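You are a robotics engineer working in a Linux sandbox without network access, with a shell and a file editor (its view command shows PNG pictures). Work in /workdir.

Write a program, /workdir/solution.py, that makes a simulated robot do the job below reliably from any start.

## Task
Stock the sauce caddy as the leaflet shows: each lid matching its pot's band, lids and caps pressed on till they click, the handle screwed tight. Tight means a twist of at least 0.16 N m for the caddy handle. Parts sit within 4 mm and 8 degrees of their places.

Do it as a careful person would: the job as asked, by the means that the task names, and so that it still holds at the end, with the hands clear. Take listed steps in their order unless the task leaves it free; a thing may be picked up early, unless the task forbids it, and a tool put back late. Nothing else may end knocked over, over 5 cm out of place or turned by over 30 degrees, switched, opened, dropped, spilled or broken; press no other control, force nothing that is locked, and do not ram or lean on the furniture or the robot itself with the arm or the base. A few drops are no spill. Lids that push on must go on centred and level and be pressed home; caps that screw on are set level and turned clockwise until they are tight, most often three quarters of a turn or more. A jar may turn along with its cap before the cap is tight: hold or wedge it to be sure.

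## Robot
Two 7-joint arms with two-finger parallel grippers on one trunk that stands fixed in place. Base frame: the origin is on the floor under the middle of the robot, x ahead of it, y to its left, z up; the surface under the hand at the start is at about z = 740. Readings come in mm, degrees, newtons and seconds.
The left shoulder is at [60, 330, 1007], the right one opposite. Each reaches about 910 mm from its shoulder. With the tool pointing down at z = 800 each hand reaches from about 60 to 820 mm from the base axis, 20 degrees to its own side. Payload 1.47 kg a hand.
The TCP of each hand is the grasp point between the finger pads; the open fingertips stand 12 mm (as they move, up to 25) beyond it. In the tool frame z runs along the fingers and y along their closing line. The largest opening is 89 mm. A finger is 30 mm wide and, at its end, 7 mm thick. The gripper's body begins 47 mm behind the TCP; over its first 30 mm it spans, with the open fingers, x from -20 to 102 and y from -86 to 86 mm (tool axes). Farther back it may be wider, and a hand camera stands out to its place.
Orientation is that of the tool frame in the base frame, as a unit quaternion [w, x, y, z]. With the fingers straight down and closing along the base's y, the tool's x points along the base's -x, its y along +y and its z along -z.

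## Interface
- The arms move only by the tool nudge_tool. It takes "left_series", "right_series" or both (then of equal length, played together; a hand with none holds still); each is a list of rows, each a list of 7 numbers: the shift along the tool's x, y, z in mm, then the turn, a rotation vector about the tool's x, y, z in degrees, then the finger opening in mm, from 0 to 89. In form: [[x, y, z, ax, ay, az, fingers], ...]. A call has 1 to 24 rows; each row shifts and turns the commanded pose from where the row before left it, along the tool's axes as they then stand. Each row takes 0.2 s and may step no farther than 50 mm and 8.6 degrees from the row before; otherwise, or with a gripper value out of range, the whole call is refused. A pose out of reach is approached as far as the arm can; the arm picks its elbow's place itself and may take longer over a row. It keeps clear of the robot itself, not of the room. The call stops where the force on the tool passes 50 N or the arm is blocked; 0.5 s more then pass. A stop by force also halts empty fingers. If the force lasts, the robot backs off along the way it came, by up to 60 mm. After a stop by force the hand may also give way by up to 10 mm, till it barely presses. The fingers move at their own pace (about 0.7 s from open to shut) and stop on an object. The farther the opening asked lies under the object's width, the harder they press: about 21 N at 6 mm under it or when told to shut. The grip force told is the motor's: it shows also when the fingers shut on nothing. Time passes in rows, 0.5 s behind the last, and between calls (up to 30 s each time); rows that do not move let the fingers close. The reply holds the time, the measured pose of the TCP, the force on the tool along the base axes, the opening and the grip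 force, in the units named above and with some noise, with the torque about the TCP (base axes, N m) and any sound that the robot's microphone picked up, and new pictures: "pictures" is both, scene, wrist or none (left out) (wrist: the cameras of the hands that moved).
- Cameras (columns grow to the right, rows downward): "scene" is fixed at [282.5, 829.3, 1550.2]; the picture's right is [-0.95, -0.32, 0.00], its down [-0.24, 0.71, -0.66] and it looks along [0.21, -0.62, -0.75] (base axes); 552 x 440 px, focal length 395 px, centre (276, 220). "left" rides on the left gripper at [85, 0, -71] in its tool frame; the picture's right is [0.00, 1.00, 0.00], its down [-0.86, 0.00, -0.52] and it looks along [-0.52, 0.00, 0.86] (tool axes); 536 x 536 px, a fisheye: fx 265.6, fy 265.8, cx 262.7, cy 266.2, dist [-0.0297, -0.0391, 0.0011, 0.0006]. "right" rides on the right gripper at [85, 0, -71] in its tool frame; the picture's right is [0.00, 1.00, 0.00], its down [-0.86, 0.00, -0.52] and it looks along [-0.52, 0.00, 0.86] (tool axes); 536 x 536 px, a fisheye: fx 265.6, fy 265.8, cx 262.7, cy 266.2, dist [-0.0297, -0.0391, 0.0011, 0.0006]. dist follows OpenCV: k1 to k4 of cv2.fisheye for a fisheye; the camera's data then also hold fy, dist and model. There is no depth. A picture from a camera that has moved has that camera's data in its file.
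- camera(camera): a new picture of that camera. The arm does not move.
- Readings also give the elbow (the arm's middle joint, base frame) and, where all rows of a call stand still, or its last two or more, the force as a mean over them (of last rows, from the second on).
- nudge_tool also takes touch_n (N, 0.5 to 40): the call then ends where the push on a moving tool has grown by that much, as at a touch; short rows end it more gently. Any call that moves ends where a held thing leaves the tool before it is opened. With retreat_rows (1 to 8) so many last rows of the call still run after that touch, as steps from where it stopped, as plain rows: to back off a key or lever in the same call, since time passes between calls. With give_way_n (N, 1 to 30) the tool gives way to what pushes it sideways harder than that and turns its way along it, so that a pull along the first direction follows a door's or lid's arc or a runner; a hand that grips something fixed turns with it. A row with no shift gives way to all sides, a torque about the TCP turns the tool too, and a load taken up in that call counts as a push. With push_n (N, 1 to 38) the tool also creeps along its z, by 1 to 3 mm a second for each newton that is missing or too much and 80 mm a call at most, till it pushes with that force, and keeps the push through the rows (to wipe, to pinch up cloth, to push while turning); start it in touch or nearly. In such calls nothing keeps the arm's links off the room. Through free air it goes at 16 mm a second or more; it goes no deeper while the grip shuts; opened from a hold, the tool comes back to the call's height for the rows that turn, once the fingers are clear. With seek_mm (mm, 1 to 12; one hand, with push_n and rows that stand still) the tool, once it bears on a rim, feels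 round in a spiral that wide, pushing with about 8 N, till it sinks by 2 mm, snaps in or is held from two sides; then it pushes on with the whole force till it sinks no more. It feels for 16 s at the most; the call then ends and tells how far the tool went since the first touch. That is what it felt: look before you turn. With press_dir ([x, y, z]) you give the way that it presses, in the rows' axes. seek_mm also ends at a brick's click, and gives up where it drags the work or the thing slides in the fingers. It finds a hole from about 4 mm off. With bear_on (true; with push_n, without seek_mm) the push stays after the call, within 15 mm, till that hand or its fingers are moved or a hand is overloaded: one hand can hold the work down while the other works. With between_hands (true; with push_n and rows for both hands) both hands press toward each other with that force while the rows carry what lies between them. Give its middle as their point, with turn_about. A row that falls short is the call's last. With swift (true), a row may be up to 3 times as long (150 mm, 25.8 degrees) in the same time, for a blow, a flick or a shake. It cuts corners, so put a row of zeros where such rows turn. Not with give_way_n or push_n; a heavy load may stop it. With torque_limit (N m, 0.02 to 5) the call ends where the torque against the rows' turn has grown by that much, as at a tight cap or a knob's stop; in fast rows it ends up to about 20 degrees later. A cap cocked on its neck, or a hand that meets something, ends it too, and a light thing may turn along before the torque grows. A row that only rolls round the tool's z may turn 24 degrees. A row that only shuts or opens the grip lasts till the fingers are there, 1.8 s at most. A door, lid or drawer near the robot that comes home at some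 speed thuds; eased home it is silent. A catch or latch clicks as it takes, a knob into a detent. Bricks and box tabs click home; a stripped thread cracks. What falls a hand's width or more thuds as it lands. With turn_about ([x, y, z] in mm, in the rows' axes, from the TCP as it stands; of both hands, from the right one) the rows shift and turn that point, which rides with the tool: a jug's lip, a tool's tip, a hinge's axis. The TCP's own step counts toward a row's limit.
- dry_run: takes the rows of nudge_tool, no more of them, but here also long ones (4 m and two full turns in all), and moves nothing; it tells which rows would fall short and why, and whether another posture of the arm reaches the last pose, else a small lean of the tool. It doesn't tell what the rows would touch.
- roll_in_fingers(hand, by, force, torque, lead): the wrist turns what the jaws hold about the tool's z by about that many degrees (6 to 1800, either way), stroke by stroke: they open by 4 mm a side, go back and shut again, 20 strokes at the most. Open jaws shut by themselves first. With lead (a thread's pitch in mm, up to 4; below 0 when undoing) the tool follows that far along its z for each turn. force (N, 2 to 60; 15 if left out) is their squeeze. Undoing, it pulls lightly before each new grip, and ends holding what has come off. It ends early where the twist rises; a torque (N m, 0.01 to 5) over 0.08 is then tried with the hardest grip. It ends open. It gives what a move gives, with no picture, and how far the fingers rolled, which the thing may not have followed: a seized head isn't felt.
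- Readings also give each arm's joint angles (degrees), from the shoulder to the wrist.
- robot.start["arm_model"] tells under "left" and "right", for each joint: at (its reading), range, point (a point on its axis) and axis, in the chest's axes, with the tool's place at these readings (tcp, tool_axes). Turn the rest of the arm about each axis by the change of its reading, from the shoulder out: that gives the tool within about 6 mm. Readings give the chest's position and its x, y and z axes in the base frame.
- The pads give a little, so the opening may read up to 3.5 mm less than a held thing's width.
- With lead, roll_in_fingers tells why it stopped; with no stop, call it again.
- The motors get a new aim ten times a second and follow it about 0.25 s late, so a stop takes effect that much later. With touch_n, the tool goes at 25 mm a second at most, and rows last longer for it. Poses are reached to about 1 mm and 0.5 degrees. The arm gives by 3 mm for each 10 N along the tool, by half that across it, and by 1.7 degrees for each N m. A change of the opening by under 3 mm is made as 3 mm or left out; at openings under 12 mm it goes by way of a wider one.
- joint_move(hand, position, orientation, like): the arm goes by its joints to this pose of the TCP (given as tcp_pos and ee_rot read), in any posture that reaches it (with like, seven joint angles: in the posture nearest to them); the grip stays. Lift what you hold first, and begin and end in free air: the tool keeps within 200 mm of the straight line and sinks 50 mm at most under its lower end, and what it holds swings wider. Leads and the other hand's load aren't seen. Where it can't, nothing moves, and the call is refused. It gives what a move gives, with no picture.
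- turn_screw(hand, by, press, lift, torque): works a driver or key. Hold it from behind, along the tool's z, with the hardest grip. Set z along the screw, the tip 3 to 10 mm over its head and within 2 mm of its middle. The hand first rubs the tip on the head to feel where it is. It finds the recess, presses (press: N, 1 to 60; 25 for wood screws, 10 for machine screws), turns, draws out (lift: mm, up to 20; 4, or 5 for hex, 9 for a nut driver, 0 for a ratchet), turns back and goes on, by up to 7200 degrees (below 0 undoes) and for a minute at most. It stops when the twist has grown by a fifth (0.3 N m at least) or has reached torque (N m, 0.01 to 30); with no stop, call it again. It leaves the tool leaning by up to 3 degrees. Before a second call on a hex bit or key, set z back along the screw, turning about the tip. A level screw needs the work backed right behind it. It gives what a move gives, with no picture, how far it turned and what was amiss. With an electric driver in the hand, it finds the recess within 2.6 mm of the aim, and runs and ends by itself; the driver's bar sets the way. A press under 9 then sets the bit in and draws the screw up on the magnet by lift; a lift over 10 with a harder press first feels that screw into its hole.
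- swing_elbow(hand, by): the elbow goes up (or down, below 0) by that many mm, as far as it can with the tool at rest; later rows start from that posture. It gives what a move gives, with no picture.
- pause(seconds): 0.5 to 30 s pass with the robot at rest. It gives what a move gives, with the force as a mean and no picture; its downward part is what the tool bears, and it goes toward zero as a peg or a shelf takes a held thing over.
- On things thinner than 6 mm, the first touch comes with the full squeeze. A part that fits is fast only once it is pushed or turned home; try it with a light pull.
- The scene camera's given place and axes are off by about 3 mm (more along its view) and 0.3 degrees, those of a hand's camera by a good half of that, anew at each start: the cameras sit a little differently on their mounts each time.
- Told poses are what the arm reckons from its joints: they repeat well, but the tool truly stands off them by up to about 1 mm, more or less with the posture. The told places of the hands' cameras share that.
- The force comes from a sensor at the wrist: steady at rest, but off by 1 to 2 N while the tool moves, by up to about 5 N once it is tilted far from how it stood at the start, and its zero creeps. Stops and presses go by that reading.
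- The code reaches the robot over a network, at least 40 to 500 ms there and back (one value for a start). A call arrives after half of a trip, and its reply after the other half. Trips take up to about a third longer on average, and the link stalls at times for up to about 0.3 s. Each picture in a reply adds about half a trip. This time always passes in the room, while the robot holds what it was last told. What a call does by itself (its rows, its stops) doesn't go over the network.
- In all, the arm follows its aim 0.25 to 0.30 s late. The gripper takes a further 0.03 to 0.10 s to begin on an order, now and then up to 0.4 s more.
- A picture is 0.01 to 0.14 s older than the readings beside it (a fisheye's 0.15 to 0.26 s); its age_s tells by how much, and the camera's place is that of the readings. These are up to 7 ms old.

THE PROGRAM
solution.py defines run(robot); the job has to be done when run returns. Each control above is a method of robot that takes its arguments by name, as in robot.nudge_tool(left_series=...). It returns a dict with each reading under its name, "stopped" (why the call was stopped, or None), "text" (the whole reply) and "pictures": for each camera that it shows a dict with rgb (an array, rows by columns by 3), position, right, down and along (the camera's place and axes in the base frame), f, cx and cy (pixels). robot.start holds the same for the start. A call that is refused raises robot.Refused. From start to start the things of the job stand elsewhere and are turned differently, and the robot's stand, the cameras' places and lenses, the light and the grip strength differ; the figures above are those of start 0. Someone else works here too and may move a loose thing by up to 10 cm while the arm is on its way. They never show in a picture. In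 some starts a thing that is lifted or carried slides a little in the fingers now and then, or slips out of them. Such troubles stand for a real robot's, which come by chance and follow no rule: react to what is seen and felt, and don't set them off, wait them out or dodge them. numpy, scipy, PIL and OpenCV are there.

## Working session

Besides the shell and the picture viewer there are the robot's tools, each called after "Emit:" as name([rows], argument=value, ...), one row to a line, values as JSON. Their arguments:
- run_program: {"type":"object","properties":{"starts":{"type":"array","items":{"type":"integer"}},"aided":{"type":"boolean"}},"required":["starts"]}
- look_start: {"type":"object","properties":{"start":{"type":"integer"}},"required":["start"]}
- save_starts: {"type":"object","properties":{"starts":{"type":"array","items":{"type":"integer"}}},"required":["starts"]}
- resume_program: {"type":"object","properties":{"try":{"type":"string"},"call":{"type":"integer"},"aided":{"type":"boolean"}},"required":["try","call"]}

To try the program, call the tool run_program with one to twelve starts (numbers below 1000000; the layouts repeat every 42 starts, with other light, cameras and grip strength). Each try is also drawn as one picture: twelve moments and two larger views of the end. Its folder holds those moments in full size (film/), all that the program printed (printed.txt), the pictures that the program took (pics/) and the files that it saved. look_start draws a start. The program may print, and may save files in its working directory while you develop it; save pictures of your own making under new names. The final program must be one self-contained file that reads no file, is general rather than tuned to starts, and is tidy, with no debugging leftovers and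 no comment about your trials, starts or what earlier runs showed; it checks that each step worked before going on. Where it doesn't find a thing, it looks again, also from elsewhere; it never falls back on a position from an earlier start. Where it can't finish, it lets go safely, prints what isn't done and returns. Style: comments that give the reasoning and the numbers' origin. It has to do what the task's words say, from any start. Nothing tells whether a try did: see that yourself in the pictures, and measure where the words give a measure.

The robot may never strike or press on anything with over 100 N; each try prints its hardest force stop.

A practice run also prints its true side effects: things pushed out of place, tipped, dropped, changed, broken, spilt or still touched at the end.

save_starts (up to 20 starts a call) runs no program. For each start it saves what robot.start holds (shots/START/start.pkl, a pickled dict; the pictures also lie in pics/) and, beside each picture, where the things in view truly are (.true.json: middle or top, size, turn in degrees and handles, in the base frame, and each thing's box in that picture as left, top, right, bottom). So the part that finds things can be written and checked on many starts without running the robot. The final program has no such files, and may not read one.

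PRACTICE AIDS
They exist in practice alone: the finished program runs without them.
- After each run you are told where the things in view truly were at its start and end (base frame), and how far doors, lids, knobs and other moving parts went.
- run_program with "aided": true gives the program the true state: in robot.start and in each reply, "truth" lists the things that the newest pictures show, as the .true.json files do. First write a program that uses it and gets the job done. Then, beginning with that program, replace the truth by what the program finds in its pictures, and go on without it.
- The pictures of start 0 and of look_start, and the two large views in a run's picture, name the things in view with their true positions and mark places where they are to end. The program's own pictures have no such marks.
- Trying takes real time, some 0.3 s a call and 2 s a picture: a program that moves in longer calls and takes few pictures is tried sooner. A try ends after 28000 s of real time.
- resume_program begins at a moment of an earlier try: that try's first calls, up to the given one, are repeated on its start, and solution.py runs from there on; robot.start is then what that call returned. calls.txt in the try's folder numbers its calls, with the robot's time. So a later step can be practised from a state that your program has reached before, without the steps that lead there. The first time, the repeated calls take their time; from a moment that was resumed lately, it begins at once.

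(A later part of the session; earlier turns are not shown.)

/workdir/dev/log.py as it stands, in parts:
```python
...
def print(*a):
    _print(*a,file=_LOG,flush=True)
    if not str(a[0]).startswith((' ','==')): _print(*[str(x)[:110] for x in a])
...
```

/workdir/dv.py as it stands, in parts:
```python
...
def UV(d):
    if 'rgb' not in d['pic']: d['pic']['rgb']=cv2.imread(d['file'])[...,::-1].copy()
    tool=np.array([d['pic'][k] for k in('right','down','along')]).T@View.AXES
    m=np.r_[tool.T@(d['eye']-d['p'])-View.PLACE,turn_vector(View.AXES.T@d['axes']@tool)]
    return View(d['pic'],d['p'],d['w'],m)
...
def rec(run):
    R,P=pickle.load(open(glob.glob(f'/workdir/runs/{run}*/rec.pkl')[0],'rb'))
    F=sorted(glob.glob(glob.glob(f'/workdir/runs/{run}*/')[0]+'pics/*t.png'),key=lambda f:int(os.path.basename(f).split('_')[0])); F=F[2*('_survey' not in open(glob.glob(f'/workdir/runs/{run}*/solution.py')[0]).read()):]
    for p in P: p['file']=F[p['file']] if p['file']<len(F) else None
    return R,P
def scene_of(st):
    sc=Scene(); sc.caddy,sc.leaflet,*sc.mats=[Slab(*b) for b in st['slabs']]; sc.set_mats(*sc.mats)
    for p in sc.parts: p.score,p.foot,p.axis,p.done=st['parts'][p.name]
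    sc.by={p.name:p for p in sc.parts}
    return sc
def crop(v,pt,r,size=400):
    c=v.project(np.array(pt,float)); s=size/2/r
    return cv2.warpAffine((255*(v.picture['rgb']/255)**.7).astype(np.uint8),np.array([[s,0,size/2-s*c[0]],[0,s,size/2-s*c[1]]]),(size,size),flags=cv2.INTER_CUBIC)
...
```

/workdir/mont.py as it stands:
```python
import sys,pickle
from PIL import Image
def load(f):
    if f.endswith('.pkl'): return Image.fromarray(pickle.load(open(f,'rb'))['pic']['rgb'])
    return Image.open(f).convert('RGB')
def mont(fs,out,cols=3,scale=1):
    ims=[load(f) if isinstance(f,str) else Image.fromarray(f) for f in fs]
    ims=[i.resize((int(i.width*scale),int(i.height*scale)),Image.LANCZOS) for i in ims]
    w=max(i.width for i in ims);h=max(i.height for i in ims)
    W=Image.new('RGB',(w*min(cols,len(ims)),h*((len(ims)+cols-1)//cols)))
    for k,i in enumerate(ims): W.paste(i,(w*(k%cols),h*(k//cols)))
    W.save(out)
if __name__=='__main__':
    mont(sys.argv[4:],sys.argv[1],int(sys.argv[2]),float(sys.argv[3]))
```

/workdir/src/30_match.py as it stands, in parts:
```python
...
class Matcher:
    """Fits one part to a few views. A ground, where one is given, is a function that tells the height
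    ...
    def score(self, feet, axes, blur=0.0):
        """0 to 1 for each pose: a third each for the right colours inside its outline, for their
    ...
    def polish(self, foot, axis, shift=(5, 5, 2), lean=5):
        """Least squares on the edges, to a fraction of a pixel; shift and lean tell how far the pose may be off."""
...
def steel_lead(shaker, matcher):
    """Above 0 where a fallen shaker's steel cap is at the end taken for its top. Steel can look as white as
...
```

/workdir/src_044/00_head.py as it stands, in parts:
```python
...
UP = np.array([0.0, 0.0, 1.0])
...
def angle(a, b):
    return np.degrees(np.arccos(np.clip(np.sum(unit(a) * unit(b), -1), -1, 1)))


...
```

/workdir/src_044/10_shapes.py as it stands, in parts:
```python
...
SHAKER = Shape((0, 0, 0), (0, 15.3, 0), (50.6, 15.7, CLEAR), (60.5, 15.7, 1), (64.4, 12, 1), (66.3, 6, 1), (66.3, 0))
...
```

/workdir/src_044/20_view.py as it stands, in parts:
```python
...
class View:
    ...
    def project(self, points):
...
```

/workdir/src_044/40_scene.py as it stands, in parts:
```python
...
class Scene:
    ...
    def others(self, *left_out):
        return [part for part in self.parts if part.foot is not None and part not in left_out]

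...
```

```bash
cd /workdir && cat src/80_work.py
```

```text
# ---------------------------------------------------------------- doing the job

TIGHT = 0.24  # N m: half as much again as the task asks for


class Stocker(Lookout):
    """Takes the parts to their places."""

    def __init__(self, robot):
        super().__init__(robot)
        self.arm = self.arms[0]  # the arm that last worked on a part
        self.part = None  # that part
        self.grip = None  # how it sits in the fingers, while it does
        self.source = None  # its pose before, and the tool axes that it was taken with

    def held(self):
        """The pose of the part in the fingers."""
        return Pose(self.arm.pos + self.arm.rot @ self.grip.foot, self.arm.rot @ self.grip.axis)

    def hold(self, part):
        """Notes how a part sits in the hand, and takes it off the table."""
        arm = self.arm
        self.grip = Grip((part.foot - arm.pos) @ arm.rot, part.axis @ arm.rot, arm.width, 0)
        arm.load, part.foot = part.shape.shell(*self.grip[:2]), None

    def glance(self, part):
        """One picture from where the hand is. Tells whether the part is where it is thought to be, and refines that."""
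        matcher = Matcher(part, [self.arm.look()], self.scene.others(part))
        seen = matcher.polish(part.foot, part.axis, shift=(2, 2, 0.1), lean=0.1)
        if seen.score < max(0.6 * SEEN, 0.4 * part.score) or norm(seen.foot - part.foot) > 4:
            return False
        part.foot = seen.foot
        return True

    def pick(self, part, arm, grip, rot):
        """Closes the fingers on a part."""
        pos, rot = tool_pose(grip, part, rot)
        self.arm, arm.opening = self.use(arm), opening_for(part)
        arm.travel(pos + way_in(part.shape, grip, rot), rot)
        if not self.glance(part):
            raise Trouble("it was moved")
        pos, rot = tool_pose(grip, part, rot)
        arm.shift(pos - arm.pos, step=5, touch_n=5)
        if norm(pos - arm.pos) > 4:
            part.blocked.append((pos, rot))
            raise Trouble("the fingers met something")
        arm.set_fingers(grip.width - 8)
        if abs(arm.width - grip.width) > 3.5:
            raise Trouble("the fingers did not close on it")
        self.source, closing = (Pose(part.foot, part.axis), rot), arm.rot[:, 1]
        # The pads have centred it between them.
        part.foot = part.foot - (part.foot - arm.pos) @ closing * closing
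        part.axis = unit(part.axis - part.axis @ closing * closing)
        part.proven, part.doubted = part.score, []
        self.hold(part)

    def holding(self):
        """The fingers are told to shut 8 mm farther than the part lets them, so without it they do."""
        return self.grip is not None and self.arm.width > self.grip.width - 5

    def check_hold(self):
        if not self.holding():
            raise Trouble("it slipped out of the fingers")

    def check_grip(self, part):
        """Measures where the part is in the fingers. Returns the view, with the part masked out."""
        view = self.arm.look()
        self.check_hold()
        part.foot, part.axis = self.held()
        matcher, fits = Matcher(part, [view]), []
        # It may have slid down or across the pads. One picture tells little of depth, so a change has to be clear.
        span = np.linspace(-9, 9, 37)[:, None]
        guesses = [(0 * span, 0), (span * UP, 0.04), (span * self.arm.rot[:, 0], 0.05)]
        if not part.base:  # unlike a lid or cap, it is tall enough to stay between the pads after a long slide
            guesses.append(((span - 18) * UP, 0.1))
        for slides, doubt in guesses:
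            feet = part.foot + slides
            foot = feet[matcher.score(feet, np.tile(part.axis, (len(feet), 1)), 0.3).argmax()]
            fit = matcher.polish(foot, part.axis, shift=(0.4, 0.4, 0.4), lean=0.4)
            fits.append(fit._replace(score=fit.score - doubt))
        _, part.foot, part.axis = max(fits, key=lambda fit: fit.score)
        view.free = view.free_of([part])
        self.hold(part)
        return view

    def release(self, part):
        """Lets go of the part, and backs off the way the fingers came."""
        arm, (part.foot, part.axis) = self.arm, self.held()
        part.laid = part.axis
        arm.set_fingers(opening_for(part))
        out, self.grip, arm.load = way_in(part.shape, self.grip, arm.rot), None, arm.load[:0]
        arm.shift(out, step=15)

    def set_down(self, part, target, rot):
        """Leaves the part in a pose on a free surface."""
        self.arm.travel(*tool_pose(self.grip, Pose(target.foot + 35 * UP, target.axis), rot))
        self.check_grip(part)
        self.arm.line(*tool_pose(self.grip, Pose(target.foot + 14 * UP, target.axis), rot))
        self.arm.shift(-24 * UP, step=1.5, touch_n=3)
        self.release(part)

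    def aim(self, part, views):
        """The place for a part's foot, measured by the camera that is about to put it there."""
        scene, base = self.scene, part.base
        agreement, caddy, _ = scene.fit_caddy(views, scene.caddy, focus=part)
        if agreement > 0.4:
            scene.move_caddy(caddy)
        score = 0
        if base:
            matcher = Matcher(base, views, scene.others(base))
            score, base.foot, _ = matcher.polish(base.foot, UP, shift=(1, 1, 0.01), lean=0.01)
        if agreement <= 0.4 and score < 0.7 * SEEN:
            raise Trouble("its seat is not where it was")
        return scene.seat(part)

    def put_in(self, part, rot):
        """Lowers the part onto its seat. Seats leave about 1 mm of play, so where it meets the rim, it feels around."""
        arm, seat, place, taken = self.arm, SEATS[part.shape], self.scene.seat(part), self.grip

        def over(height):
            return tool_pose(self.grip, Pose(np.append(place[:2], height), UP), rot)

        # From higher up the part does not yet hide its seat; from lower down the picture is more exact.
        pos, rot = over(seat.rim + 45)
        arm.travel(arm.above(pos, rot), rot)
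        views = [self.check_grip(part)]
        place, arm.heard = self.aim(part, views), ""
        for step, as_taken in ((1.3, False), (2.6, False), (1.8, True)):
            arm.line(*over(seat.rim + 16))
            place = self.aim(part, views + [self.check_grip(part)])
            if as_taken:  # the pictures may have shown a slide that never was
                self.grip = taken
            arm.line(*over(seat.rim + 8))
            if self.feel_for(seat, place, step):
                return
        if part.shape is LID:  # the right way up, a lid finds the pot's rim from farther off than that
            part.foot, part.axis = self.held()
            part.swap_ends()
            self.hold(part)
            (foot, axis), rot = self.source
            self.source = Pose(foot + axis * LID.height, -axis), rot
        raise Trouble("it did not go onto its seat")

    def feel_for(self, seat, place, step):
        """Taps all round the spot where the held part has got deepest, since its rounded edge lets it
        sink the farther the nearer it is. Tells whether it went in."""
        deepest, bearing, misses = None, 0, 0
        while not self.lower(seat):
            foot = self.held().foot
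            if deepest is None:  # the rim has turned it aside toward the middle
                deepest, bearing = foot, heading(foot - place)
            elif foot[2] < deepest[2] - 0.6:
                deepest, misses = foot, 0
            else:
                bearing, misses = bearing + 135, misses + 1
            self.arm.shift((max(seat.rim - foot[2], 0) + 4) * UP)
            if misses == 8:
                return False
            self.arm.shift((deepest + step * level(bearing) - foot) * [1, 1, 0])
        return True

    def lower(self, seat):
        """Lowers the held part until it touches. Tells whether it got at least half way down from the rim."""
        for force in (5, 9):  # the second push is for a part that is past the rim but rubs; more would drag the caddy
            self.arm.shift((seat.rest - 8 - self.held().foot[2]) * UP, step=1.5, touch_n=force)
            self.check_hold()
            height = self.held().foot[2]
            if not seat.rest + 3 < height < seat.rim - 2:
                break
        return height < 0.55 * seat.rim + 0.45 * seat.rest

    def touch(self, part, spot):
        """Brings the shut fingertips down on a spot of the part. Returns the arm."""
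        pose = Pose(spot - part.shape.height * UP, UP)
        arm, grip, rot = Planner(self.scene, self.arms, part).best(pose, presses_for(part.shape))
        pos, rot = tool_pose(grip, pose, rot)
        self.arm = self.use(arm)
        arm.set_fingers(0)
        arm.travel(pos + 8 * UP, rot)
        arm.shift(-20 * UP, step=1.5, touch_n=3)
        return arm

    def press(self, part):
        """Presses a lid or cap until it clicks: with the fingertips, since a grip would slide off its rim."""
        arm = self.touch(part, part.foot + part.shape.height * UP)
        start, rest, arm.heard = arm.pos, arm.force, ""
        for _ in range(16):
            force = arm.force - rest
            if "snap" in arm.heard or force[2] > 41:  # such fits take up to 35 N; a call stops at 50
                break
            # A pushing arm also yields sideways: steer against that drift, and with the side force (0.15 mm a newton).
            arm.shift((start - arm.pos + 0.15 * force) * [1, 1, 0] - 3 * UP)
        arm.shift(35 * UP)
        if "snap" not in arm.heard:
            raise Trouble("it did not click")

    def screw(self, part):
        """Turns the handle down its stud, which takes about three turns of 1.25 mm."""
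        if not self.grip:
            planner = Planner(self.scene, self.arms, part)
            self.pick(part, *planner.best(part, planner.grips[:1]))
        arm, stopped = self.arm, None
        for _ in range(4):
            stopped = stopped or arm.call(arm.robot.roll_in_fingers, hand=arm.name, by=1440, force=20,
                                          torque=TIGHT, lead=1.25)
        self.release(part)
        if "torque asked for" not in (stopped or "") or not self.glance(part) or not self.scene.in_place(part):
            raise Trouble("it did not get tight")

    def drag(self, part):
        """Bears on the part's highest spot and draws it into the open, or nearer to the arms. A lying part
        rolls under the fingertips, so they start behind its crest and sink as they pass it."""
        shell, radius = part.shape.shell(part.foot, part.axis), part.shape.radius
        ways = radius * level(np.arange(0, 360, 30))
        room = np.minimum(self.scene.clearance(shell + ways[:, None], part)[1], 30)
        way = ways[np.argmax(room - 0.3 * norm(part.middle + ways - self.scene.table.world((-200, 0, 0))))]
        arm = self.touch(part, shell[shell[:, 2] > shell[:, 2].max() - 1.5].mean(0) - 0.4 * way)
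        arm.shift(-UP)
        arm.shift(2 * way - 0.1 * radius * UP, step=5, touch_n=20)
        arm.shift(35 * UP)

    def plan(self, part):
        """The part to move next and its leg: this one if any grip fits, else a neighbour that may be in the way."""
        for cramped in (False, True):
            if hop := Planner(self.scene, self.arms, part, cramped).next_hop():
                return part, hop
        for other in sorted(self.scene.others(part), key=lambda other: norm(other.middle - part.middle)):
            if not other.done and norm(other.middle - part.middle) < 120 and self.locate(other):
                if hop := Planner(self.scene, self.arms, other).hop_away(part.middle):
                    return other, hop
        return part, None

    def bring(self, part):
        """Takes a part to its seat, leg by leg; each is planned from a new look."""
        for _ in range(8):
            if not self.locate(part):
                raise Trouble("it was not found")
            if self.scene.in_place(part) and not part.base:
                return
            self.part, hop = self.plan(part)
            if not hop:
                self.drag(part)
                continue
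            self.pick(self.part, hop.arm, hop.grip, hop.take)
            if hop.target:
                self.set_down(self.part, hop.target, hop.leave)
                continue
            self.put_in(part, hop.leave)
            if part.shape is HANDLE:
                return
            self.release(part)
            part.foot, part.axis = self.scene.seat(part), UP
            if self.glance(part):
                return
        raise Trouble("it would not stay where it was put")

    def stock(self, part, again):
        """One step of the leaflet. A lid that has clicked while it was set on needs no press."""
        self.part = part
        if again:
            self.find_caddy()
            if part.foot is not None and part.score < min(SURE, 0.7 * part.proven):
                self.seek_better(part)
        self.bring(part)
        if part.shape is HANDLE:
            self.screw(part)
        elif part.base and "snap" not in self.arm.heard:
            self.press(part)
        part.done = True
        for arm in self.arms:
            arm.shunned = []

    def recover(self):
        """Gets the hands empty and clear. A part still held goes back; one that fell is first sought below the hand."""
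        arm, part = self.arm, self.part
        arm.shunned += arm.goals
        try:
            if self.holding():
                self.set_down(part, *self.source)
        except Trouble as trouble:
            print(f"{part.name}: {trouble}")
            if self.holding():  # rather than dropped, it is lowered right here until it rests on something
                arm.shift((TABLE - placed(arm.points(), arm.pos, arm.rot)[:, 2].min()) * UP, step=3, touch_n=3)
                self.release(part)
        if self.grip:
            below = self.held().foot
            part.foot, part.axis = np.append(below[:2], self.scene.ground(below[None])), UP
            self.grip, arm.load = None, arm.load[:0]
        arm.set_fingers(max(arm.opening, opening_for(part)))
        for arm in self.arms:
            arm.shift(arm.above(arm.pos, arm.rot) - arm.pos)


def run(robot):
    """Goes through the leaflet. A step that goes wrong is begun again from a new look."""
    stocker = Stocker(robot)
    try:
        stocker.survey()
        for part in stocker.scene.parts:
            for attempt in range(8):
                try:
                    if not part.done and (not part.base or part.base.done):
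                        stocker.stock(part, attempt > 0)
                except Trouble as trouble:
                    print(f"{part.name}: {trouble}")
                    stocker.recover()
    except Trouble as trouble:
        print(trouble)
    for arm in stocker.arms:
        arm.shift(max(HIGH - arm.pos[2], 0) * UP)
    left = [part.name for part in stocker.scene.loose()]
    print("Not done: " + ", ".join(left) if left else "The caddy is stocked.")
```

```bash
cd /workdir && cat > t41.py <<'E'
from dv import *
ims=[];k=0
for run in ['045_start21','045_start33','045_start36','045_start63','045_start75','045_start840034']:
    R,P=rec(run)
    for i,r in enumerate(R):
        if r[0]=='refit' and 'shaker' in r[1]:
            sc=scene_of(r[3]); p=sc.by[r[1]]; p.foot,p.axis=r[4]
            if p.axis[2]>0.99: 
                continue
            vs=[UV(P[j]) for j in r[2]]
            m=Matcher(p,vs,sc.others(p)); L=steel_lead(p,m)
            s0=m.score(p.foot[None],p.axis[None])[0]; f,a=p.foot+p.axis*SHAKER.height,-p.axis
            s1=m.polish(f,a).score
            print(k,run,i,r[1],f'tilt {angle(p.axis,UP):.0f} lead {L:.2f} s {s0:.2f} {s1:.2f}',r[5] and {x:r[5][x] for x in r[5] if x in('tilt',)})
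            v=vs[0]
            im=crop(v,p.middle,42,170); c=v.project(p.middle); t=(v.project(p.foot+p.axis*SHAKER.height*1.15)-c)*170/84+85
            cv2.circle(im,tuple(t.astype(int)),4,(255,0,0),-1); cv2.putText(im,f'{k} {L:.2f}',(2,12),0,.45,(255,255,0),1); ims.append(im); k+=1
while len(ims)%8: ims.append(ims[0]*0)
cv2.imwrite('v/a.png',np.vstack([np.hstack(ims[i:i+8]) for i in range(0,len(ims),8)])[...,::-1])
E
python3 t41.py
```

```text
0 045_start21 1 salt shaker tilt 90 lead -0.16 s 0.38 0.30 {'tilt': 90}
1 045_start21 5 salt shaker tilt 90 lead 0.33 s 0.43 0.33 {'tilt': 90}
2 045_start21 9 salt shaker tilt 92 lead 0.38 s 0.42 0.39 {'tilt': 90}
3 045_start21 13 salt shaker tilt 89 lead -0.16 s 0.38 0.31 {'tilt': 90}
4 045_start21 17 salt shaker tilt 91 lead 0.39 s 0.42 0.32 {'tilt': 90}
5 045_start21 23 pepper shaker tilt 90 lead 0.96 s 0.29 0.17 {'tilt': 90}
6 045_start21 25 pepper shaker tilt 93 lead 0.89 s 0.28 0.18 {'tilt': 90}
7 045_start21 29 pepper shaker tilt 90 lead 1.01 s 0.22 0.13 {'tilt': 90}
8 045_start33 1 salt shaker tilt 91 lead -0.16 s 0.38 0.27 {'tilt': 90}
9 045_start33 5 salt shaker tilt 90 lead -0.22 s 0.38 0.29 {'tilt': 90}
10 045_start33 9 salt shaker tilt 92 lead 0.37 s 0.40 0.28 {'tilt': 90}
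11 045_start33 13 salt shaker tilt 91 lead -0.23 s 0.44 0.34 {'tilt': 90}
12 045_start33 17 salt shaker tilt 91 lead 0.34 s 0.40 0.28 {'tilt': 90}
13 045_start33 23 pepper shaker tilt 90 lead 0.85 s 0.21 0.20 {'tilt': 90}
14 045_start33 25 pepper shaker tilt 93 lead 0.81 s 0.31 0.22 {'tilt': 90}
15 045_start33 29 pepper shaker tilt 90 lead 0.74 s 0.23 0.14 {'tilt': 90}
16 045_start36 5 salt shaker tilt 91 lead 0.35 s 0.48 0.33 {'tilt': 90}
17 045_start36 9 salt shaker tilt 92 lead 0.32 s 0.42 0.32 {'tilt': 90}
18 045_start36 13 salt shaker tilt 90 lead -0.15 s 0.42 0.34 {'tilt': 90}
19 045_start36 17 salt shaker tilt 89 lead 0.32 s 0.43 0.31 {'tilt': 90}
20 045_start36 19 pepper shaker tilt 92 lead 0.90 s 0.25 0.23 {'tilt': 90}
21 045_start36 23 pepper shaker tilt 90 lead 0.69 s 0.41 0.23 {'tilt': 90}
22 045_start36 26 pepper shaker tilt 90 lead 0.73 s 0.43 0.23 {'tilt': 90}
23 045_start63 1 salt shaker tilt 90 lead -0.16 s 0.48 0.39 {'tilt': 90}
24 045_start63 5 salt shaker tilt 91 lead 0.33 s 0.46 0.33 {'tilt': 90}
25 045_start63 9 salt shaker tilt 92 lead 0.33 s 0.46 0.32 {'tilt': 90}
26 045_start63 13 salt shaker tilt 91 lead 0.40 s 0.45 0.35 {'tilt': 90}
27 045_start63 17 salt shaker tilt 92 lead 0.33 s 0.45 0.40 {'tilt': 90}
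28 045_start63 23 pepper shaker tilt 89 lead 0.89 s 0.35 0.19 {'tilt': 90}
29 045_start63 28 pepper shaker tilt 90 lead 0.92 s 0.35 0.19 {'tilt': 90}
30 045_start75 1 salt shaker tilt 91 lead -0.16 s 0.46 0.38 {'tilt': 90}
31 045_start75 5 salt shaker tilt 92 lead 0.32 s 0.47 0.33 {'tilt': 90}
32 045_start75 9 salt shaker tilt 88 lead 0.28 s 0.37 0.29 {'tilt': 90}
33 045_start75 13 salt shaker tilt 90 lead -0.22 s 0.47 0.39 {'tilt': 90}
34 045_start75 17 salt shaker tilt 89 lead 0.26 s 0.35 0.29 {'tilt': 90}
35 045_start75 23 pepper shaker tilt 90 lead 0.89 s 0.42 0.24 {'tilt': 90}
36 045_start75 27 pepper shaker tilt 90 lead 0.95 s 0.21 0.13 {'tilt': 90}
37 045_start75 30 pepper shaker tilt 22 lead 0.02 s 0.03 -0.01 {'tilt': 90}
38 045_start75 33 pepper shaker tilt 28 lead 0.00 s 0.23 0.11 {'tilt': 90}
39 045_start840034 5 salt shaker tilt 91 lead -0.18 s 0.31 0.24 {'tilt': 90}
40 045_start840034 9 salt shaker tilt 91 lead 0.27 s 0.33 0.25 {'tilt': 90}
41 045_start840034 13 salt shaker tilt 88 lead 0.31 s 0.33 0.24 {'tilt': 90}
42 045_start840034 17 salt shaker tilt 89 lead -0.13 s 0.34 0.32 {'tilt': 90}
43 045_start840034 23 pepper shaker tilt 90 lead 0.98 s 0.35 0.23 {'tilt': 90}
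44 045_start840034 27 pepper shaker tilt 90 lead 0.92 s 0.09 0.08 {'tilt': 90}
45 045_start840034 30 pepper shaker tilt 55 lead -0.10 s 0.00 0.01 {'tilt': 90}
46 045_start840034 33 pepper shaker tilt 28 lead 0.04 s 0.12 0.07 {'tilt': 90}
47 045_start840034 36 pepper shaker tilt 66 lead 0.04 s 0.00 0.01 {'tilt': 90}
48 045_start840034 39 pepper shaker tilt 19 lead 0.05 s 0.06 0.01 {'tilt': 90}
49 045_start840034 42 pepper shaker tilt 52 lead 0.00 s 0.06 0.01 {'tilt': 90}
50 045_start840034 45 pepper shaker tilt 39 lead 0.00 s 0.03 0.01 {'tilt': 90}
```

View /workdir/v/a.png

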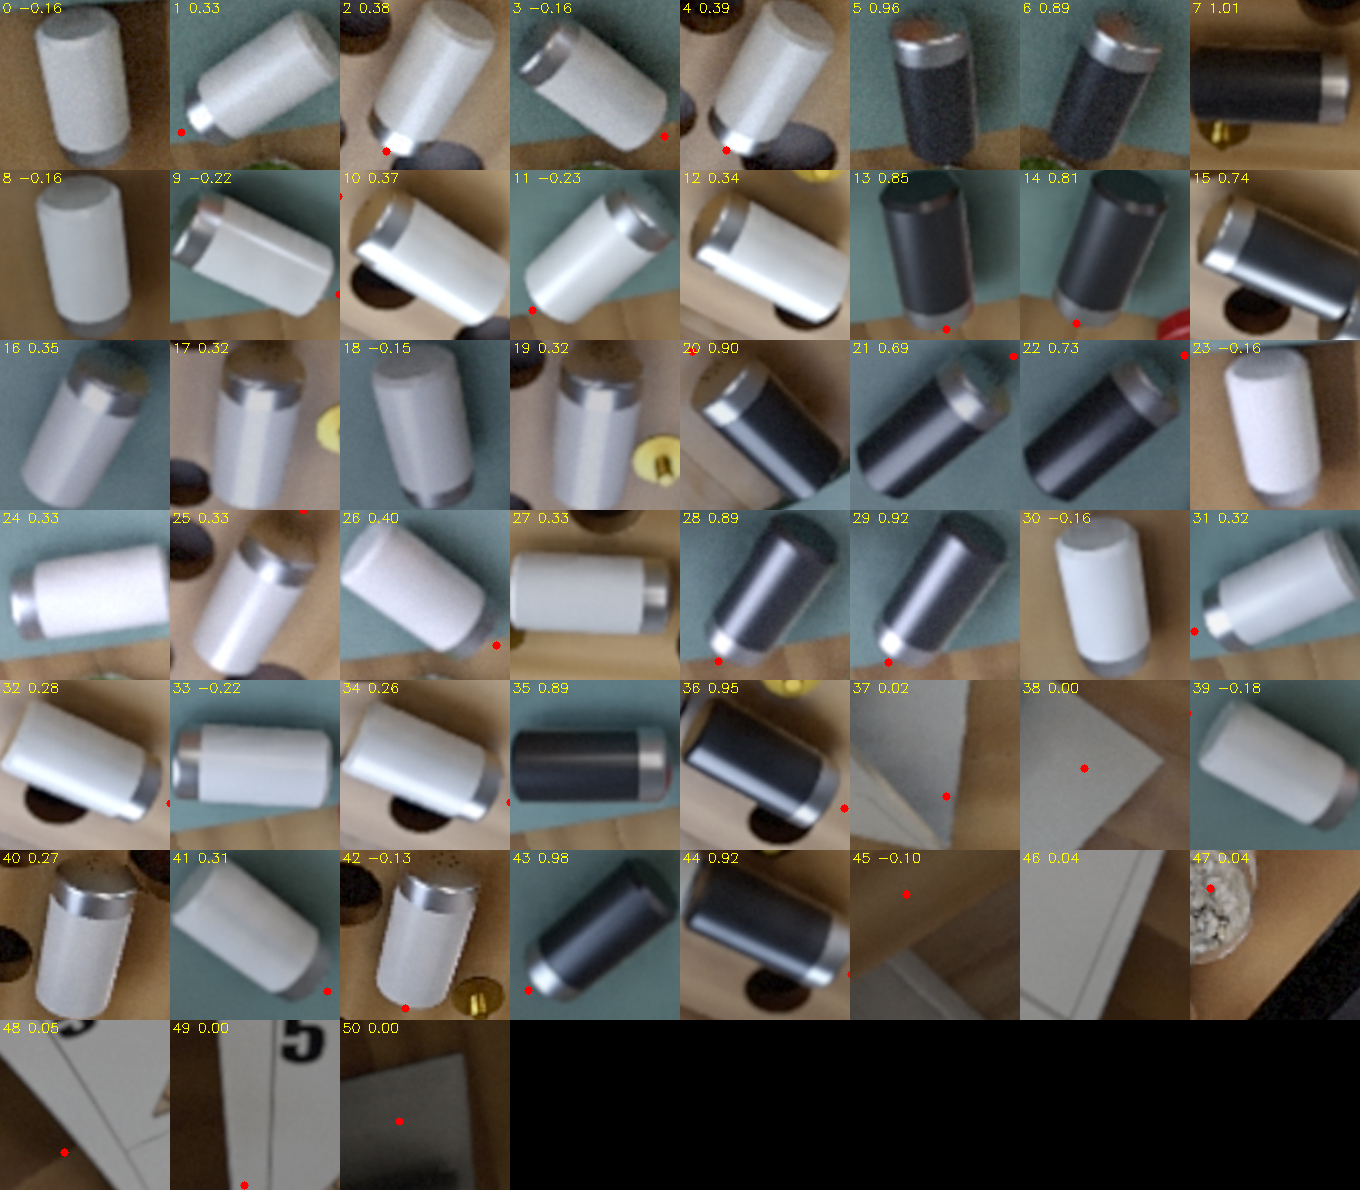

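```bash
cd /workdir && cat src/10_shapes.py | sed -n 1,200p; sed -n 1,140p src/20_view.py
```

```text
# ---------------------------------------------------------------- the parts

TABLE, MAT, PLATE, HOLE_FLOOR, STUD_TOP = 740.0, 750.0, 764.0, 748.0, 780.0  # heights of the surfaces, by touch
CLEAR = -1  # a skin whose colour tells nothing: glass, mirror steel, or the background

# For each edge point: its pose's index, its place, the edge's direction, a direction across the edge,
# the mm of edge that it stands for, and the skins behind and ahead of it in that direction.
Edges = namedtuple("Edges", "pose points along over length behind ahead")


class Shape:
    """A body of revolution. Its outline runs from the middle of the underside to the middle of the
    top, as (height, radius, skin of the stretch that follows); a skin indexes the part's colours."""

    def __init__(self, *outline):
        self.nodes = np.array([node[:2] for node in outline], float)
        self.skins = np.array([node[2] for node in outline[:-1]])
        self.height, self.radius = self.nodes.max(0)
        self.size = np.hypot(self.height / 2, self.radius)
        self.runs = np.diff(self.nodes, axis=0)
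        normals = unit(self.runs)[:, ::-1] * [-1, 1]
        spots, flanks, rings = [], [], []
        for i, (start, run, skin) in enumerate(zip(self.nodes, self.runs, self.skins)):
            count = int(np.ceil(norm(run) / 6))
            for z, r in start + np.outer((np.arange(count) + 0.5) / count, run):
                around = int(np.clip(r * 0.6, 5, 14))
                if skin != CLEAR and normals[i, 1] >= 0:
                    spots += [(z, r, *normals[i], 2 * np.pi * (k + 0.5) / around,
                               2 * np.pi * r / around * norm(run) / count, skin) for k in range(around)]
                if normals[i, 1] > 0.3:
                    flanks += [(z, r, *normals[i], side, norm(run) / count, skin) for side in (-1, 1)]
            if i:
                around = int(np.clip(start[1] * 1.4, 16, 36))
                convex = self.runs[i - 1, 1] * run[0] - self.runs[i - 1, 0] * run[1] > 0
                rings += [(*start, *normals[i - 1], *normals[i], 2 * np.pi * (k + 0.5) / around,
                           2 * np.pi * start[1] / around, self.skins[i - 1], skin, convex) for k in range(around)]
        self.spots, self.flanks, self.rings = (np.array(table).T for table in (spots, flanks, rings))
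        rising = np.flatnonzero(self.runs[:, 0] > 0)
        self.wall = self.nodes[rising[0]:rising[-1] + 2]  # the outline without its hollows

    def radius_at(self, z):
        return np.interp(z, *self.wall.T)

    def distance(self, points, foot, axis):
        """How far points lie outside the body (below 0: inside)."""
        z = (points - foot) @ axis
        r = np.sqrt(np.maximum(np.sum((points - foot) ** 2, -1) - z * z, 0))
        gap = np.full(z.shape, np.inf)
        for (z0, r0), (z1, r1) in zip(self.wall[:-1], self.wall[1:]):
            if z1 > z0:
                side, end = r - np.interp(z, (z0, z1), (r0, r1)), np.maximum(z0 - z, z - z1)
                inside = np.maximum(side, np.maximum(-z, z - self.height))
                gap = np.minimum(gap, np.where(end > 0, np.hypot(np.maximum(side, 0), end), inside))
        return gap

    def shell(self, foot, axis):
        """Points all over the outside, for one pose or a stack of them."""
        heights = np.arange(0, self.height, 12)
        z, r = np.concatenate([self.wall, np.stack([heights, self.radius_at(heights)], 1)]).repeat(12, 0).T
        a = np.arange(len(z)) * np.pi / 6
        frame = np.stack([*across(axis), axis], -2)
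        return foot[..., None, :] + np.stack([r * np.cos(a), r * np.sin(a), z], 1) @ frame

    @staticmethod
    def _facing(feet, axes, eye):
        """Frames whose x points from each axis toward the eye, and the eye's place in them."""
        up = np.sum((eye - feet) * axes, 1, keepdims=True)
        out = eye - feet - up * axes + 1e-4 * across(axes)[0]
        return np.stack([unit(out), np.cross(axes, unit(out)), axes], 1), up, norm(out)[:, None]

    def surface(self, feet, axes, eye):
        """Spots on the coloured skins, the area that each shows to the eye, and their skins."""
        frames, up, out = self._facing(feet, axes, eye)
        z, r, nz, nr, a, area, skin = self.spots
        shown = area * np.maximum(nr * (out * np.cos(a) - r) + nz * (up - z), 0) / np.hypot(up - z, out)
        return feet[:, None] + np.stack([r * np.cos(a), r * np.sin(a), z], 1) @ frames, shown, skin.astype(int)

    def edges(self, feet, axes, eye, exact=False):
        """Points on the silhouette, the sharp corners and the borders between skins, as the eye sees each pose."""
        frames, up, out = self._facing(feet, axes, eye)
        z, r, nz, nr, side, length, skin = self.flanks
        graze = (nr * r - nz * (up - z)) / (nr * out)
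        flank = (np.abs(graze) < 1, z, r, side * np.arccos(np.clip(graze, -1, 1)), nz, nr, length, skin, CLEAR, True)
        z, r, nz0, nr0, nz1, nr1, a, length, skin0, skin1, convex = self.rings
        seen0, seen1 = (nr * (out * np.cos(a) - r) + nz * (up - z) > 0 for nz, nr in ((nz0, nr0), (nz1, nr1)))
        mirrors = np.abs(up - z) < 0.33 * out  # a flat end that is seen at a grazing angle shows the room
        skin0, skin1 = np.where(mirrors & (nr0 == 0), CLEAR, skin0), np.where(mirrors & (nr1 == 0), CLEAR, skin1)
        rim = (seen0 != seen1) & (convex > 0)
        border = seen0 & seen1 & ((skin0 != skin1) | (nz0 * nz1 + nr0 * nr1 < 0.5))
        nz, nr = nz0 + nz1, nr0 + nr1
        ring = (rim | border, z, r, a, np.where(rim, nz, nr), np.where(rim, nr, -nz), length,
                np.where(seen0, skin0, skin1), np.where(rim, CLEAR, skin1), False)
        flank, ring = ([column[table[0]] for column in np.broadcast_arrays(*table[1:], np.arange(len(feet))[:, None])]
                       for table in (flank, ring))
        z, r, a, dz, dr, length, behind, ahead, on_flank, pose = (np.concatenate(pair) for pair in zip(flank, ring))
        cos, sin = np.cos(a), np.sin(a)
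        local, over = np.stack([r * cos, r * sin, z], 1), np.stack([dr * cos, dr * sin, dz], 1)
        along = np.where(on_flank, [-dz * cos, -dz * sin, dr], [-sin, cos, 0 * a]).T
        if exact:
            length = length * ~self._hidden(local, np.hstack([out, 0 * out, up])[pose])
        points, along, over = (np.stack([local, along, over], 1) @ frames[pose]).transpose(1, 0, 2)
        return Edges(pose, feet[pose] + points, along, over, length, behind.astype(int), ahead.astype(int))

    def _hidden(self, points, eye):
        """Whether the body hides points on itself: the way to the eye crosses one of its cones."""
        way = unit(eye - points)
        path = points[..., None, :] + way[..., None, :] * np.geomspace(1.5, 160, 24)[:, None]
        path = np.stack([path[..., 2], norm(path[..., :2]) + 0.3], -1)

        def left_of(a, run, b):
            return run[..., 0] * (b - a)[..., 1] - run[..., 1] * (b - a)[..., 0] > 0

        a, b = path[..., :-1, :], path[..., 1:, :]
        return np.any([(left_of(n, run, a) != left_of(n, run, b)) & (left_of(a, b - a, n) != left_of(a, b - a, n + run))
                       for n, run in zip(self.nodes, self.runs)], axis=(0, -1))


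# Outlines fitted to close pictures of the parts. Skins: a pot's glass, band and contents; a lid's
# outside; a cap's outside and inside; a shaker's body and dome; the handle's wood and brass.
POT = Shape((0, 0, 0), (0, 21, 0), (2.5, 22.5, 0), (20.8, 24.4, 1), (33.1, 24.5, 0), (45.8, 23.6, CLEAR),
            (39.4, 23.3, 2), (39.4, 0))
LID = Shape((0, 0, 0), (0, 27.9, 0), (11, 28, 0), (11, 0))
SHAKER = Shape((0, 0, 0), (0, 15.3, 0), (50.6, 15.7, CLEAR), (60.5, 15.7, 1), (64.4, 12, 1), (66.3, 6, 1), (66.3, 0))
CRUET = Shape((0, 0, 0), (0, 19.6, 0), (62, 19.6, 0), (79.5, 8.6, 0), (94, 8.6, 0), (94, 0))
CAP = Shape((15, 0, 1), (15, 10.3, 1), (0, 10.3, 0), (0, 13.1, 0), (17.8, 13.3, 0), (17.8, 0))
HANDLE = Shape((0, 0, 1), (0, 11.2, 1), (19.8, 11.2, 1), (19.8, 7, 0), (107.6, 7, 0), (116.5, 15.4, 0),
               (135.2, 15.4, 0), (138.4, 13.4, 0), (138.4, 0))

# The height of a part's foot where it meets the rim of its seat, and where it comes to rest when centred.
Seat = namedtuple("Seat", "rim rest")
IN_HOLE = Seat(PLATE, HOLE_FLOOR)
SEATS = {POT: IN_HOLE, SHAKER: IN_HOLE, CRUET: IN_HOLE,
         LID: Seat(794, 786.5), CAP: Seat(843, 831.5), HANDLE: Seat(STUD_TOP, 769)}
# The radius and height of the circle that marks a part's place on the caddy: its hole, or the stud's flange.
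RIMS = {POT: (25.1, PLATE - 0.5), SHAKER: (16.6, PLATE - 0.5), CRUET: (20.6, PLATE - 0.5), HANDLE: (13.1, PLATE + 1)}
# ---------------------------------------------------------------- pictures

WOOD, TEAL = (122, 89, 60), (90, 109, 106)  # the colours of table and mats; all others are given in that light
PAPER = (190, 178, 168)


def tip_depth(opening):
    """How far the fingertips stand beyond the TCP: they swing on links 55 mm long."""
    return np.sqrt(55.0 ** 2 - (opening / 2 - 9) ** 2) - 29.9


def finger_boxes(opening):
    """The fingers as boxes (low corner, high corner) in the tool frame: pad, rib, joint and link."""
    tip, boxes = tip_depth(opening), []
    for half_width, thickness, begin, end in ((15, 7, 0, 42), (10, 14, 14, 45), (18, 22, 42, 62), (18, 42, 52, 75)):
        for inner in (opening / 2, -opening / 2 - thickness):
            boxes.append(((-half_width, inner, tip - end), (half_width, inner + thickness, tip - begin)))
    return boxes


def box_points(low, high, spacing):
    """Points on the faces of a box."""
    ticks = [np.linspace(a, b, int(np.ceil((b - a) / spacing)) + 1) for a, b in zip(low, high)]
    grid = np.stack(np.meshgrid(*ticks), -1).reshape(-1, 3)
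    return grid[np.any(np.isclose(grid, low) | np.isclose(grid, high), 1)]


def pack(image):
    """Values within +-8 as 16-bit numbers, since some dozens of views are kept at a time."""
    return np.round(np.clip(image, -8, 8) * 4000).astype(np.int16)


def unpack(values):
    return values / np.float32(4000) if values.dtype == np.int16 else values


def sample(image, pixels):
    """An image's values between its pixels; 0 outside it."""
    count = pixels.size // 2
    flat = np.zeros((count // 512 + 1, 512, 2), np.float32)  # remap takes no very long rows
    flat.reshape(-1, 2)[:count] = pixels.reshape(-1, 2)
    values = cv2.remap(image, flat, None, cv2.INTER_LINEAR).reshape(-1, *image.shape[2:])
    return unpack(values[:count]).reshape(pixels.shape[:-1] + image.shape[2:])


def tone(rgb):
    """A colour as two opponent values that do not change with the light, and its log brightness."""
    red, green, blue = np.moveaxis(np.asarray(rgb, np.float32), -1, 0)
    mean = (red + green + blue) / 3
    return np.stack([0.707 * (red - green) / mean, 0.408 * (red + green - 2 * blue) / mean, np.log(mean)], -1)


def contrast(rise, brightness):
    """The strength of a step in colour. Shadows and grain change only the brightness, so that counts half."""
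    return norm(rise - 0.5 * rise.mean(-1, keepdims=True)) / (brightness + 25)


class View:
    """A hand camera's picture with its geometry."""

    PLACE = np.array([85.0, 0.0, -70.5])  # the camera's nominal place and axes in the tool frame
    AXES = np.array([[0.0, 1.0, 0.0], [-0.856, 0.0, -0.517], [-0.517, 0.0, 0.856]])

    def __init__(self, picture, tcp, opening, mount):
        self.picture, self.tcp = picture, np.array(tcp)
        self.tool = np.array([picture[name] for name in ("right", "down", "along")]).T @ self.AXES
        self.remount(mount)
        # What shows the room: the rows above the gripper's body, within the fisheye's circle, less the fingers.
        self.image = cv2.GaussianBlur(picture["rgb"][:420].astype(np.float32), (0, 0), 0.7)
        centre = round(picture["cx"]), round(picture["cy"])
        free = cv2.circle(np.zeros(self.image.shape[:2], np.uint8), centre, 260, 1, -1)
        free[-1] = 0
        for box in finger_boxes(opening):
            corners = self.project(self.tcp + box_points(*box, 15) @ self.tool.T)
            cv2.fillConvexPoly(free, cv2.convexHull(np.round(corners).astype(np.int32)), 0)
        self.free = cv2.erode(free, np.ones((5, 5), np.uint8)).astype(np.float32)
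        self.tones = pack(self._balance())
        self.common = self._commonness()
        self.lines, self.grain = map(pack, self._structure())
        self.image = pack(self.image / 32)

    def _balance(self):
        """Each pixel's tone under even white light. Wood and mats fill most of every picture, so
        they tell the camera's colour cast and how the light falls."""
        rgb = self.image + 8  # keeps the grain in the darkest places from looking like colour
        off = np.log(rgb[::4, ::4]) - np.log([WOOD, TEAL])[:, None, None]
        lit, cast = off.mean(3), np.zeros(3)
        off -= lit[..., None]
        for width in (0.12, 0.08, 0.06):
            weight = np.exp(-0.5 * (norm(off - cast) / width) ** 2) * self.free[::4, ::4]
            cast = np.tensordot(weight, off, 3) / (weight.sum() + 10)
        lit, weight = (weight * lit).sum(0), weight.sum(0)
        overall = lit.sum() / (weight.sum() + 1)
        light = (cv2.GaussianBlur(lit, (0, 0), 8) + 0.02 * overall) / (cv2.GaussianBlur(weight, (0, 0), 8) + 0.02)
        return tone(rgb / np.exp(cast) / np.exp(cv2.resize(light, rgb.shape[1::-1]))[..., None])

    def _commonness(self):
        """How often each pixel's tone occurs in this picture, as a density."""
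        cell = np.array([0.04, 0.04, 0.15])
        cells = np.clip((unpack(self.tones) - [-1, -0.8, 2]) / cell, 0, [71, 63, 31]).astype(int)
        index, shape = tuple(np.moveaxis(cells, -1, 0)), (72, 64, 32)
        counts = np.bincount(np.ravel_multi_index(index, shape).ravel(), self.free.ravel(), np.prod(shape))
        return (gaussian_filter(counts.reshape(shape), 0.6) / (counts.sum() * cell.prod())).astype(np.float16)[index]

    def _structure(self):
        """From the structure tensor: each pixel's edge as (cos, sin) of twice its normal's angle, scaled
        by how well it stands out, sharp and blurred; and how grainy the picture is there, 0 to 1."""
        scale = 4 * (cv2.GaussianBlur(self.image.mean(2), (0, 0), 2)[..., None] + 25)
        vivid = self.image - 0.5 * self.image.mean(2, keepdims=True)  # a change of colour counts more than one of light
        dx, dy = (cv2.Sobel(vivid, -1, *order) / scale for order in ((1, 0), (0, 1)))
        tensor = np.dstack([np.sum(dx * dx - dy * dy, 2), np.sum(2 * dx * dy, 2), np.sum(dx * dx + dy * dy, 2)])
        wide = cv2.GaussianBlur(tensor, (0, 0), 2)
        lines = tensor[..., :2] / (0.6 * tensor[..., 2:] + wide[..., 2:] + 0.06 ** 2)
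        grain = wide[..., 2] - norm(wide[..., :2])
        grain = grain / (grain + 0.15 * wide[..., 2] + 0.04 ** 2)
        return np.dstack([lines, 1.6 * cv2.GaussianBlur(lines, (0, 0), 2.5)]), grain

    def likeness(self, rgb):
        """For each pixel, the chance that it shows this colour rather than anything else."""
        mean = tone(rgb)
        depth = norm(mean[:2])
        cos, sin = unit(mean[:2] + 1e-4).astype(np.float32)
        x, y, bright = np.moveaxis(unpack(self.tones) - mean, -1, 0)
        # The hue holds well, sheen washes a colour out, and the sides of a thing are darker than its top.
        spread = np.float32([0.035 + 0.05 * depth, 0.04 + 0.25 * depth, 0.33])
        bright = np.maximum(bright, 0.65 * bright)
        hue, wash = y * cos - x * sin, x * cos + y * sin
        far = (hue / spread[0]) ** 2 + (wash / spread[1]) ** 2 + (bright / spread[2]) ** 2
        density = 0.07 / spread.prod() / np.square(np.square(1 + far / 5))  # Student's t, for highlights
        return density / (density + 2 * self.common.astype(np.float32) + 0.3)

    def remount(self, mount):
        """Places the camera, given how it sits off its nominal mount (shift and turn, tool frame)."""
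        self.eye = self.tcp + self.tool @ (self.PLACE + mount[:3])
        self.axes = self.AXES @ Rotation.from_rotvec(np.radians(mount[3:])).as_matrix() @ self.tool.T

    def project(self, points):
        lens, k = self.picture, self.picture["dist"]
        x, y, z = np.moveaxis((points - self.eye) @ self.axes.T, -1, 0)
        off = np.sqrt(x * x + y * y) + 1e-9
```

```bash
cd /workdir && grep -n "refit\|identify\|  T " runs/045_start840034/log.txt | grep -i "shaker\| T " | cut -c1-200 | head -50; grep -n "refit\|identify\|  T " runs/045_start75/log.txt | grep -i "shaker\| T " | cut -c1-200 | head -40
```

```text
5:   identify[0] carrot pot 0.53 [284 340 773] 1; celery pot 0.52 [395 459 773] 2; onion pot 0.56 [ 270 -374  772] 0; garlic pot 0.60 [ 354 -210  773] 3; tomato pot 0.46 [347 251 773] 2; walnut pot 0.
6:   refit[1] salt shaker True 0.46->0.52 foot [442.3 380.  750. ] tilt 0 moved 0.5 err [-0.7 -0.   0.2] ttilt 0
17:   refit[5] salt shaker True 0.52->0.31 foot [451.  367.3 766.4] tilt 91 moved 12.5 err [ 1.3 -3.1  0. ] ttilt 90
28:   refit[9] salt shaker True 0.31->0.33 foot [464.6 -17.1 780.3] tilt 91 moved 4.5 err [-0.1 -1.2 -0. ] ttilt 90
39:   refit[13] salt shaker True 0.33->0.31 foot [479.3 308.1 765.3] tilt 88 moved 1.0 err [-0.6  0.4  0.5] ttilt 90
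50:   refit[17] salt shaker True 0.31->0.33 foot [461.3 -52.1 779.3] tilt 89 moved 5.6 err [ 0.1  2.9 -0.1] ttilt 90
51:   refit[19] pepper shaker True 0.52->0.57 foot [ 440.8 -255.1  750. ] tilt 0 moved 0.2 err [-0.2 -0.1  0.2] ttilt 0
62:   refit[23] pepper shaker True 0.57->0.35 foot [435.6 335.9 765.4] tilt 90 moved 6.0 err [ 1.1  0.3 -0.4] ttilt 90
73:   refit[27] pepper shaker False 0.35->0.35 foot [465.8   8.8 779.8] tilt 90 moved 0.0 err [ 4.6 -0.1 -0.2] ttilt 90
74:   identify[28] pepper shaker 0.35 [468  41 779] 90 MISSING pepper shaker
75:   identify[29] carrot pot 0.53 [284 340 772] 0; celery pot 0.57 [395 459 773] 1; onion pot 0.56 [ 270 -374  772] 0; garlic pot 0.60 [ 354 -210  772] 0; tomato pot 0.47 [347 251 774] 3; walnut pot 
76:   refit[30] pepper shaker False 0.18->0.18 foot [187.9 573.2 752.6] tilt 55 moved 0.0 err [-251.1  520.3   -8.6] ttilt 90
77:   identify[31] pepper shaker 0.18 [212 562 771] 55 MISSING pepper shaker
78:   identify[32] carrot pot 0.57 [284 339 772] 0; celery pot 0.58 [394 459 773] 2; onion pot 0.53 [ 271 -374  773] 2; garlic pot 0.62 [ 354 -210  772] 0; tomato pot 0.52 [347 251 772] 0; walnut pot 
79:   refit[33] pepper shaker False 0.28->0.28 foot [680.8 156.2 747. ] tilt 28 moved 0.0 err [227.6 125.3  -3.7] ttilt 90
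80:   identify[34] pepper shaker 0.28 [691 167 776] 28 MISSING pepper shaker
81:   identify[35] carrot pot 0.56 [283 339 772] 0; celery pot 0.47 [396 459 773] 2; onion pot 0.52 [ 271 -374  773] 2; garlic pot 0.62 [ 354 -210  772] 0; tomato pot 0.56 [347 251 772] 0; walnut pot 
82:   refit[36] pepper shaker False 0.27->0.27 foot [ 199.5 -354.6  754. ] tilt 66 moved 0.0 err [-236.4 -407.9  -12.5] ttilt 90
83:   identify[37] pepper shaker 0.27 [ 227 -365  767] 66 MISSING pepper shaker
84:   identify[38] carrot pot 0.53 [283 340 772] 0; celery pot 0.49 [395 459 773] 3; onion pot 0.56 [ 271 -373  773] 2; garlic pot 0.62 [ 354 -210  773] 1; tomato pot 0.50 [348 252 773] 3; walnut pot 
85:   refit[39] pepper shaker False 0.21->0.21 foot [719.3 151.8 745.1] tilt 19 moved 0.0 err [249.9 119.3  -3.7] ttilt 90
86:   identify[40] pepper shaker 0.21 [713 161 776] 19 MISSING pepper shaker
87:   identify[41] carrot pot 0.51 [284 340 773] 1; celery pot 0.52 [394 460 773] 2; onion pot 0.56 [ 270 -374  772] 0; garlic pot 0.60 [ 354 -210  772] 0; tomato pot 0.47 [347 251 773] 2; walnut pot 
88:   refit[42] pepper shaker False 0.15->0.15 foot [771.9 144.4 752.1] tilt 52 moved 0.0 err [282.7 109.6  -7.6] ttilt 90
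89:   identify[43] pepper shaker 0.15 [746 151 772] 52 MISSING pepper shaker
90:   identify[44] carrot pot 0.59 [284 340 773] 1; celery pot 0.59 [395 459 773] 3; onion pot 0.53 [ 271 -374  773] 0; garlic pot 0.62 [ 354 -210  772] 0; tomato pot 0.52 [347 251 772] 0; walnut pot 
91:   refit[45] pepper shaker False 0.23->0.23 foot [824.7 132.4 749.4] tilt 39 moved 0.0 err [349.7 107.9  -4.7] ttilt 90
92:   identify[46] pepper shaker 0.23 [813 149 775] 39 MISSING pepper shaker
5:   identify[0] carrot pot 0.51 [434 390 772] 0; celery pot 0.52 [587 425 773] 2; onion pot 0.51 [ 423 -349  773] 1; garlic pot 0.52 [ 513 -151  774] 4; tomato pot 0.50 [535 277 773] 1; walnut pot 0.
6:   refit[1] salt shaker True 0.49->0.46 foot [588.7 592.9 756.2] tilt 91 moved 5.2 err [ 0.5 -4.3 -0.1] ttilt 90
17:   refit[5] salt shaker True 0.46->0.46 foot [471.9 460.  767.8] tilt 92 moved 5.0 err [ 1.1 -0.   0.6] ttilt 90
28:   refit[9] salt shaker True 0.46->0.36 foot [597.2   0.2 779.3] tilt 88 moved 1.6 err [0.5 0.3 0.2] ttilt 90
39:   refit[13] salt shaker True 0.36->0.48 foot [524.9 462.4 765.5] tilt 90 moved 5.0 err [-2.9  0.7 -0.4] ttilt 90
50:   refit[17] salt shaker True 0.48->0.35 foot [597.2 -12.7 779.3] tilt 89 moved 4.0 err [0.1 0.4 0.2] ttilt 90
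51:   refit[19] pepper shaker True 0.39->0.49 foot [ 594.8 -121.5  750. ] tilt 0 moved 1.5 err [ 0.8 -0.5  0.2] ttilt 0
68:   refit[23] pepper shaker True 0.49->0.42 foot [529.5 464.3 765.6] tilt 90 moved 3.0 err [-1.  -0.3 -0.3] ttilt 90
79:   refit[27] pepper shaker False 0.42->0.42 foot [595.   61.7 780. ] tilt 90 moved 0.0 err [-0.4  0.8 -0.1] ttilt 90
80:   identify[28] pepper shaker 0.42 [593  94 779] 90 MISSING pepper shaker
81:   identify[29] carrot pot 0.51 [434 390 772] 0; celery pot 0.54 [586 425 773] 1; onion pot 0.51 [ 422 -349  773] 3; garlic pot 0.55 [ 513 -150  773] 1; tomato pot 0.51 [535 277 773] 1; walnut pot 
82:   refit[30] pepper shaker False 0.18->0.18 foot [806.1  -0.2 745.6] tilt 22 moved 0.0 err [ 208.5 -106.1   -3.7] ttilt 90
83:   identify[31] pepper shaker 0.18 [802 -12 776] 22 MISSING pepper shaker
84:   identify[32] carrot pot 0.59 [434 390 772] 0; celery pot 0.54 [586 426 773] 2; onion pot 0.47 [ 422 -350  773] 2; garlic pot 0.59 [ 513 -149  773] 2; tomato pot 0.50 [536 276 773] 2; walnut pot 
85:   refit[33] pepper shaker True 0.16->0.24 foot [927.  -30.4 747.1] tilt 28 moved 15.1 err [ 317.6 -126.1   -3.6] ttilt 90
```

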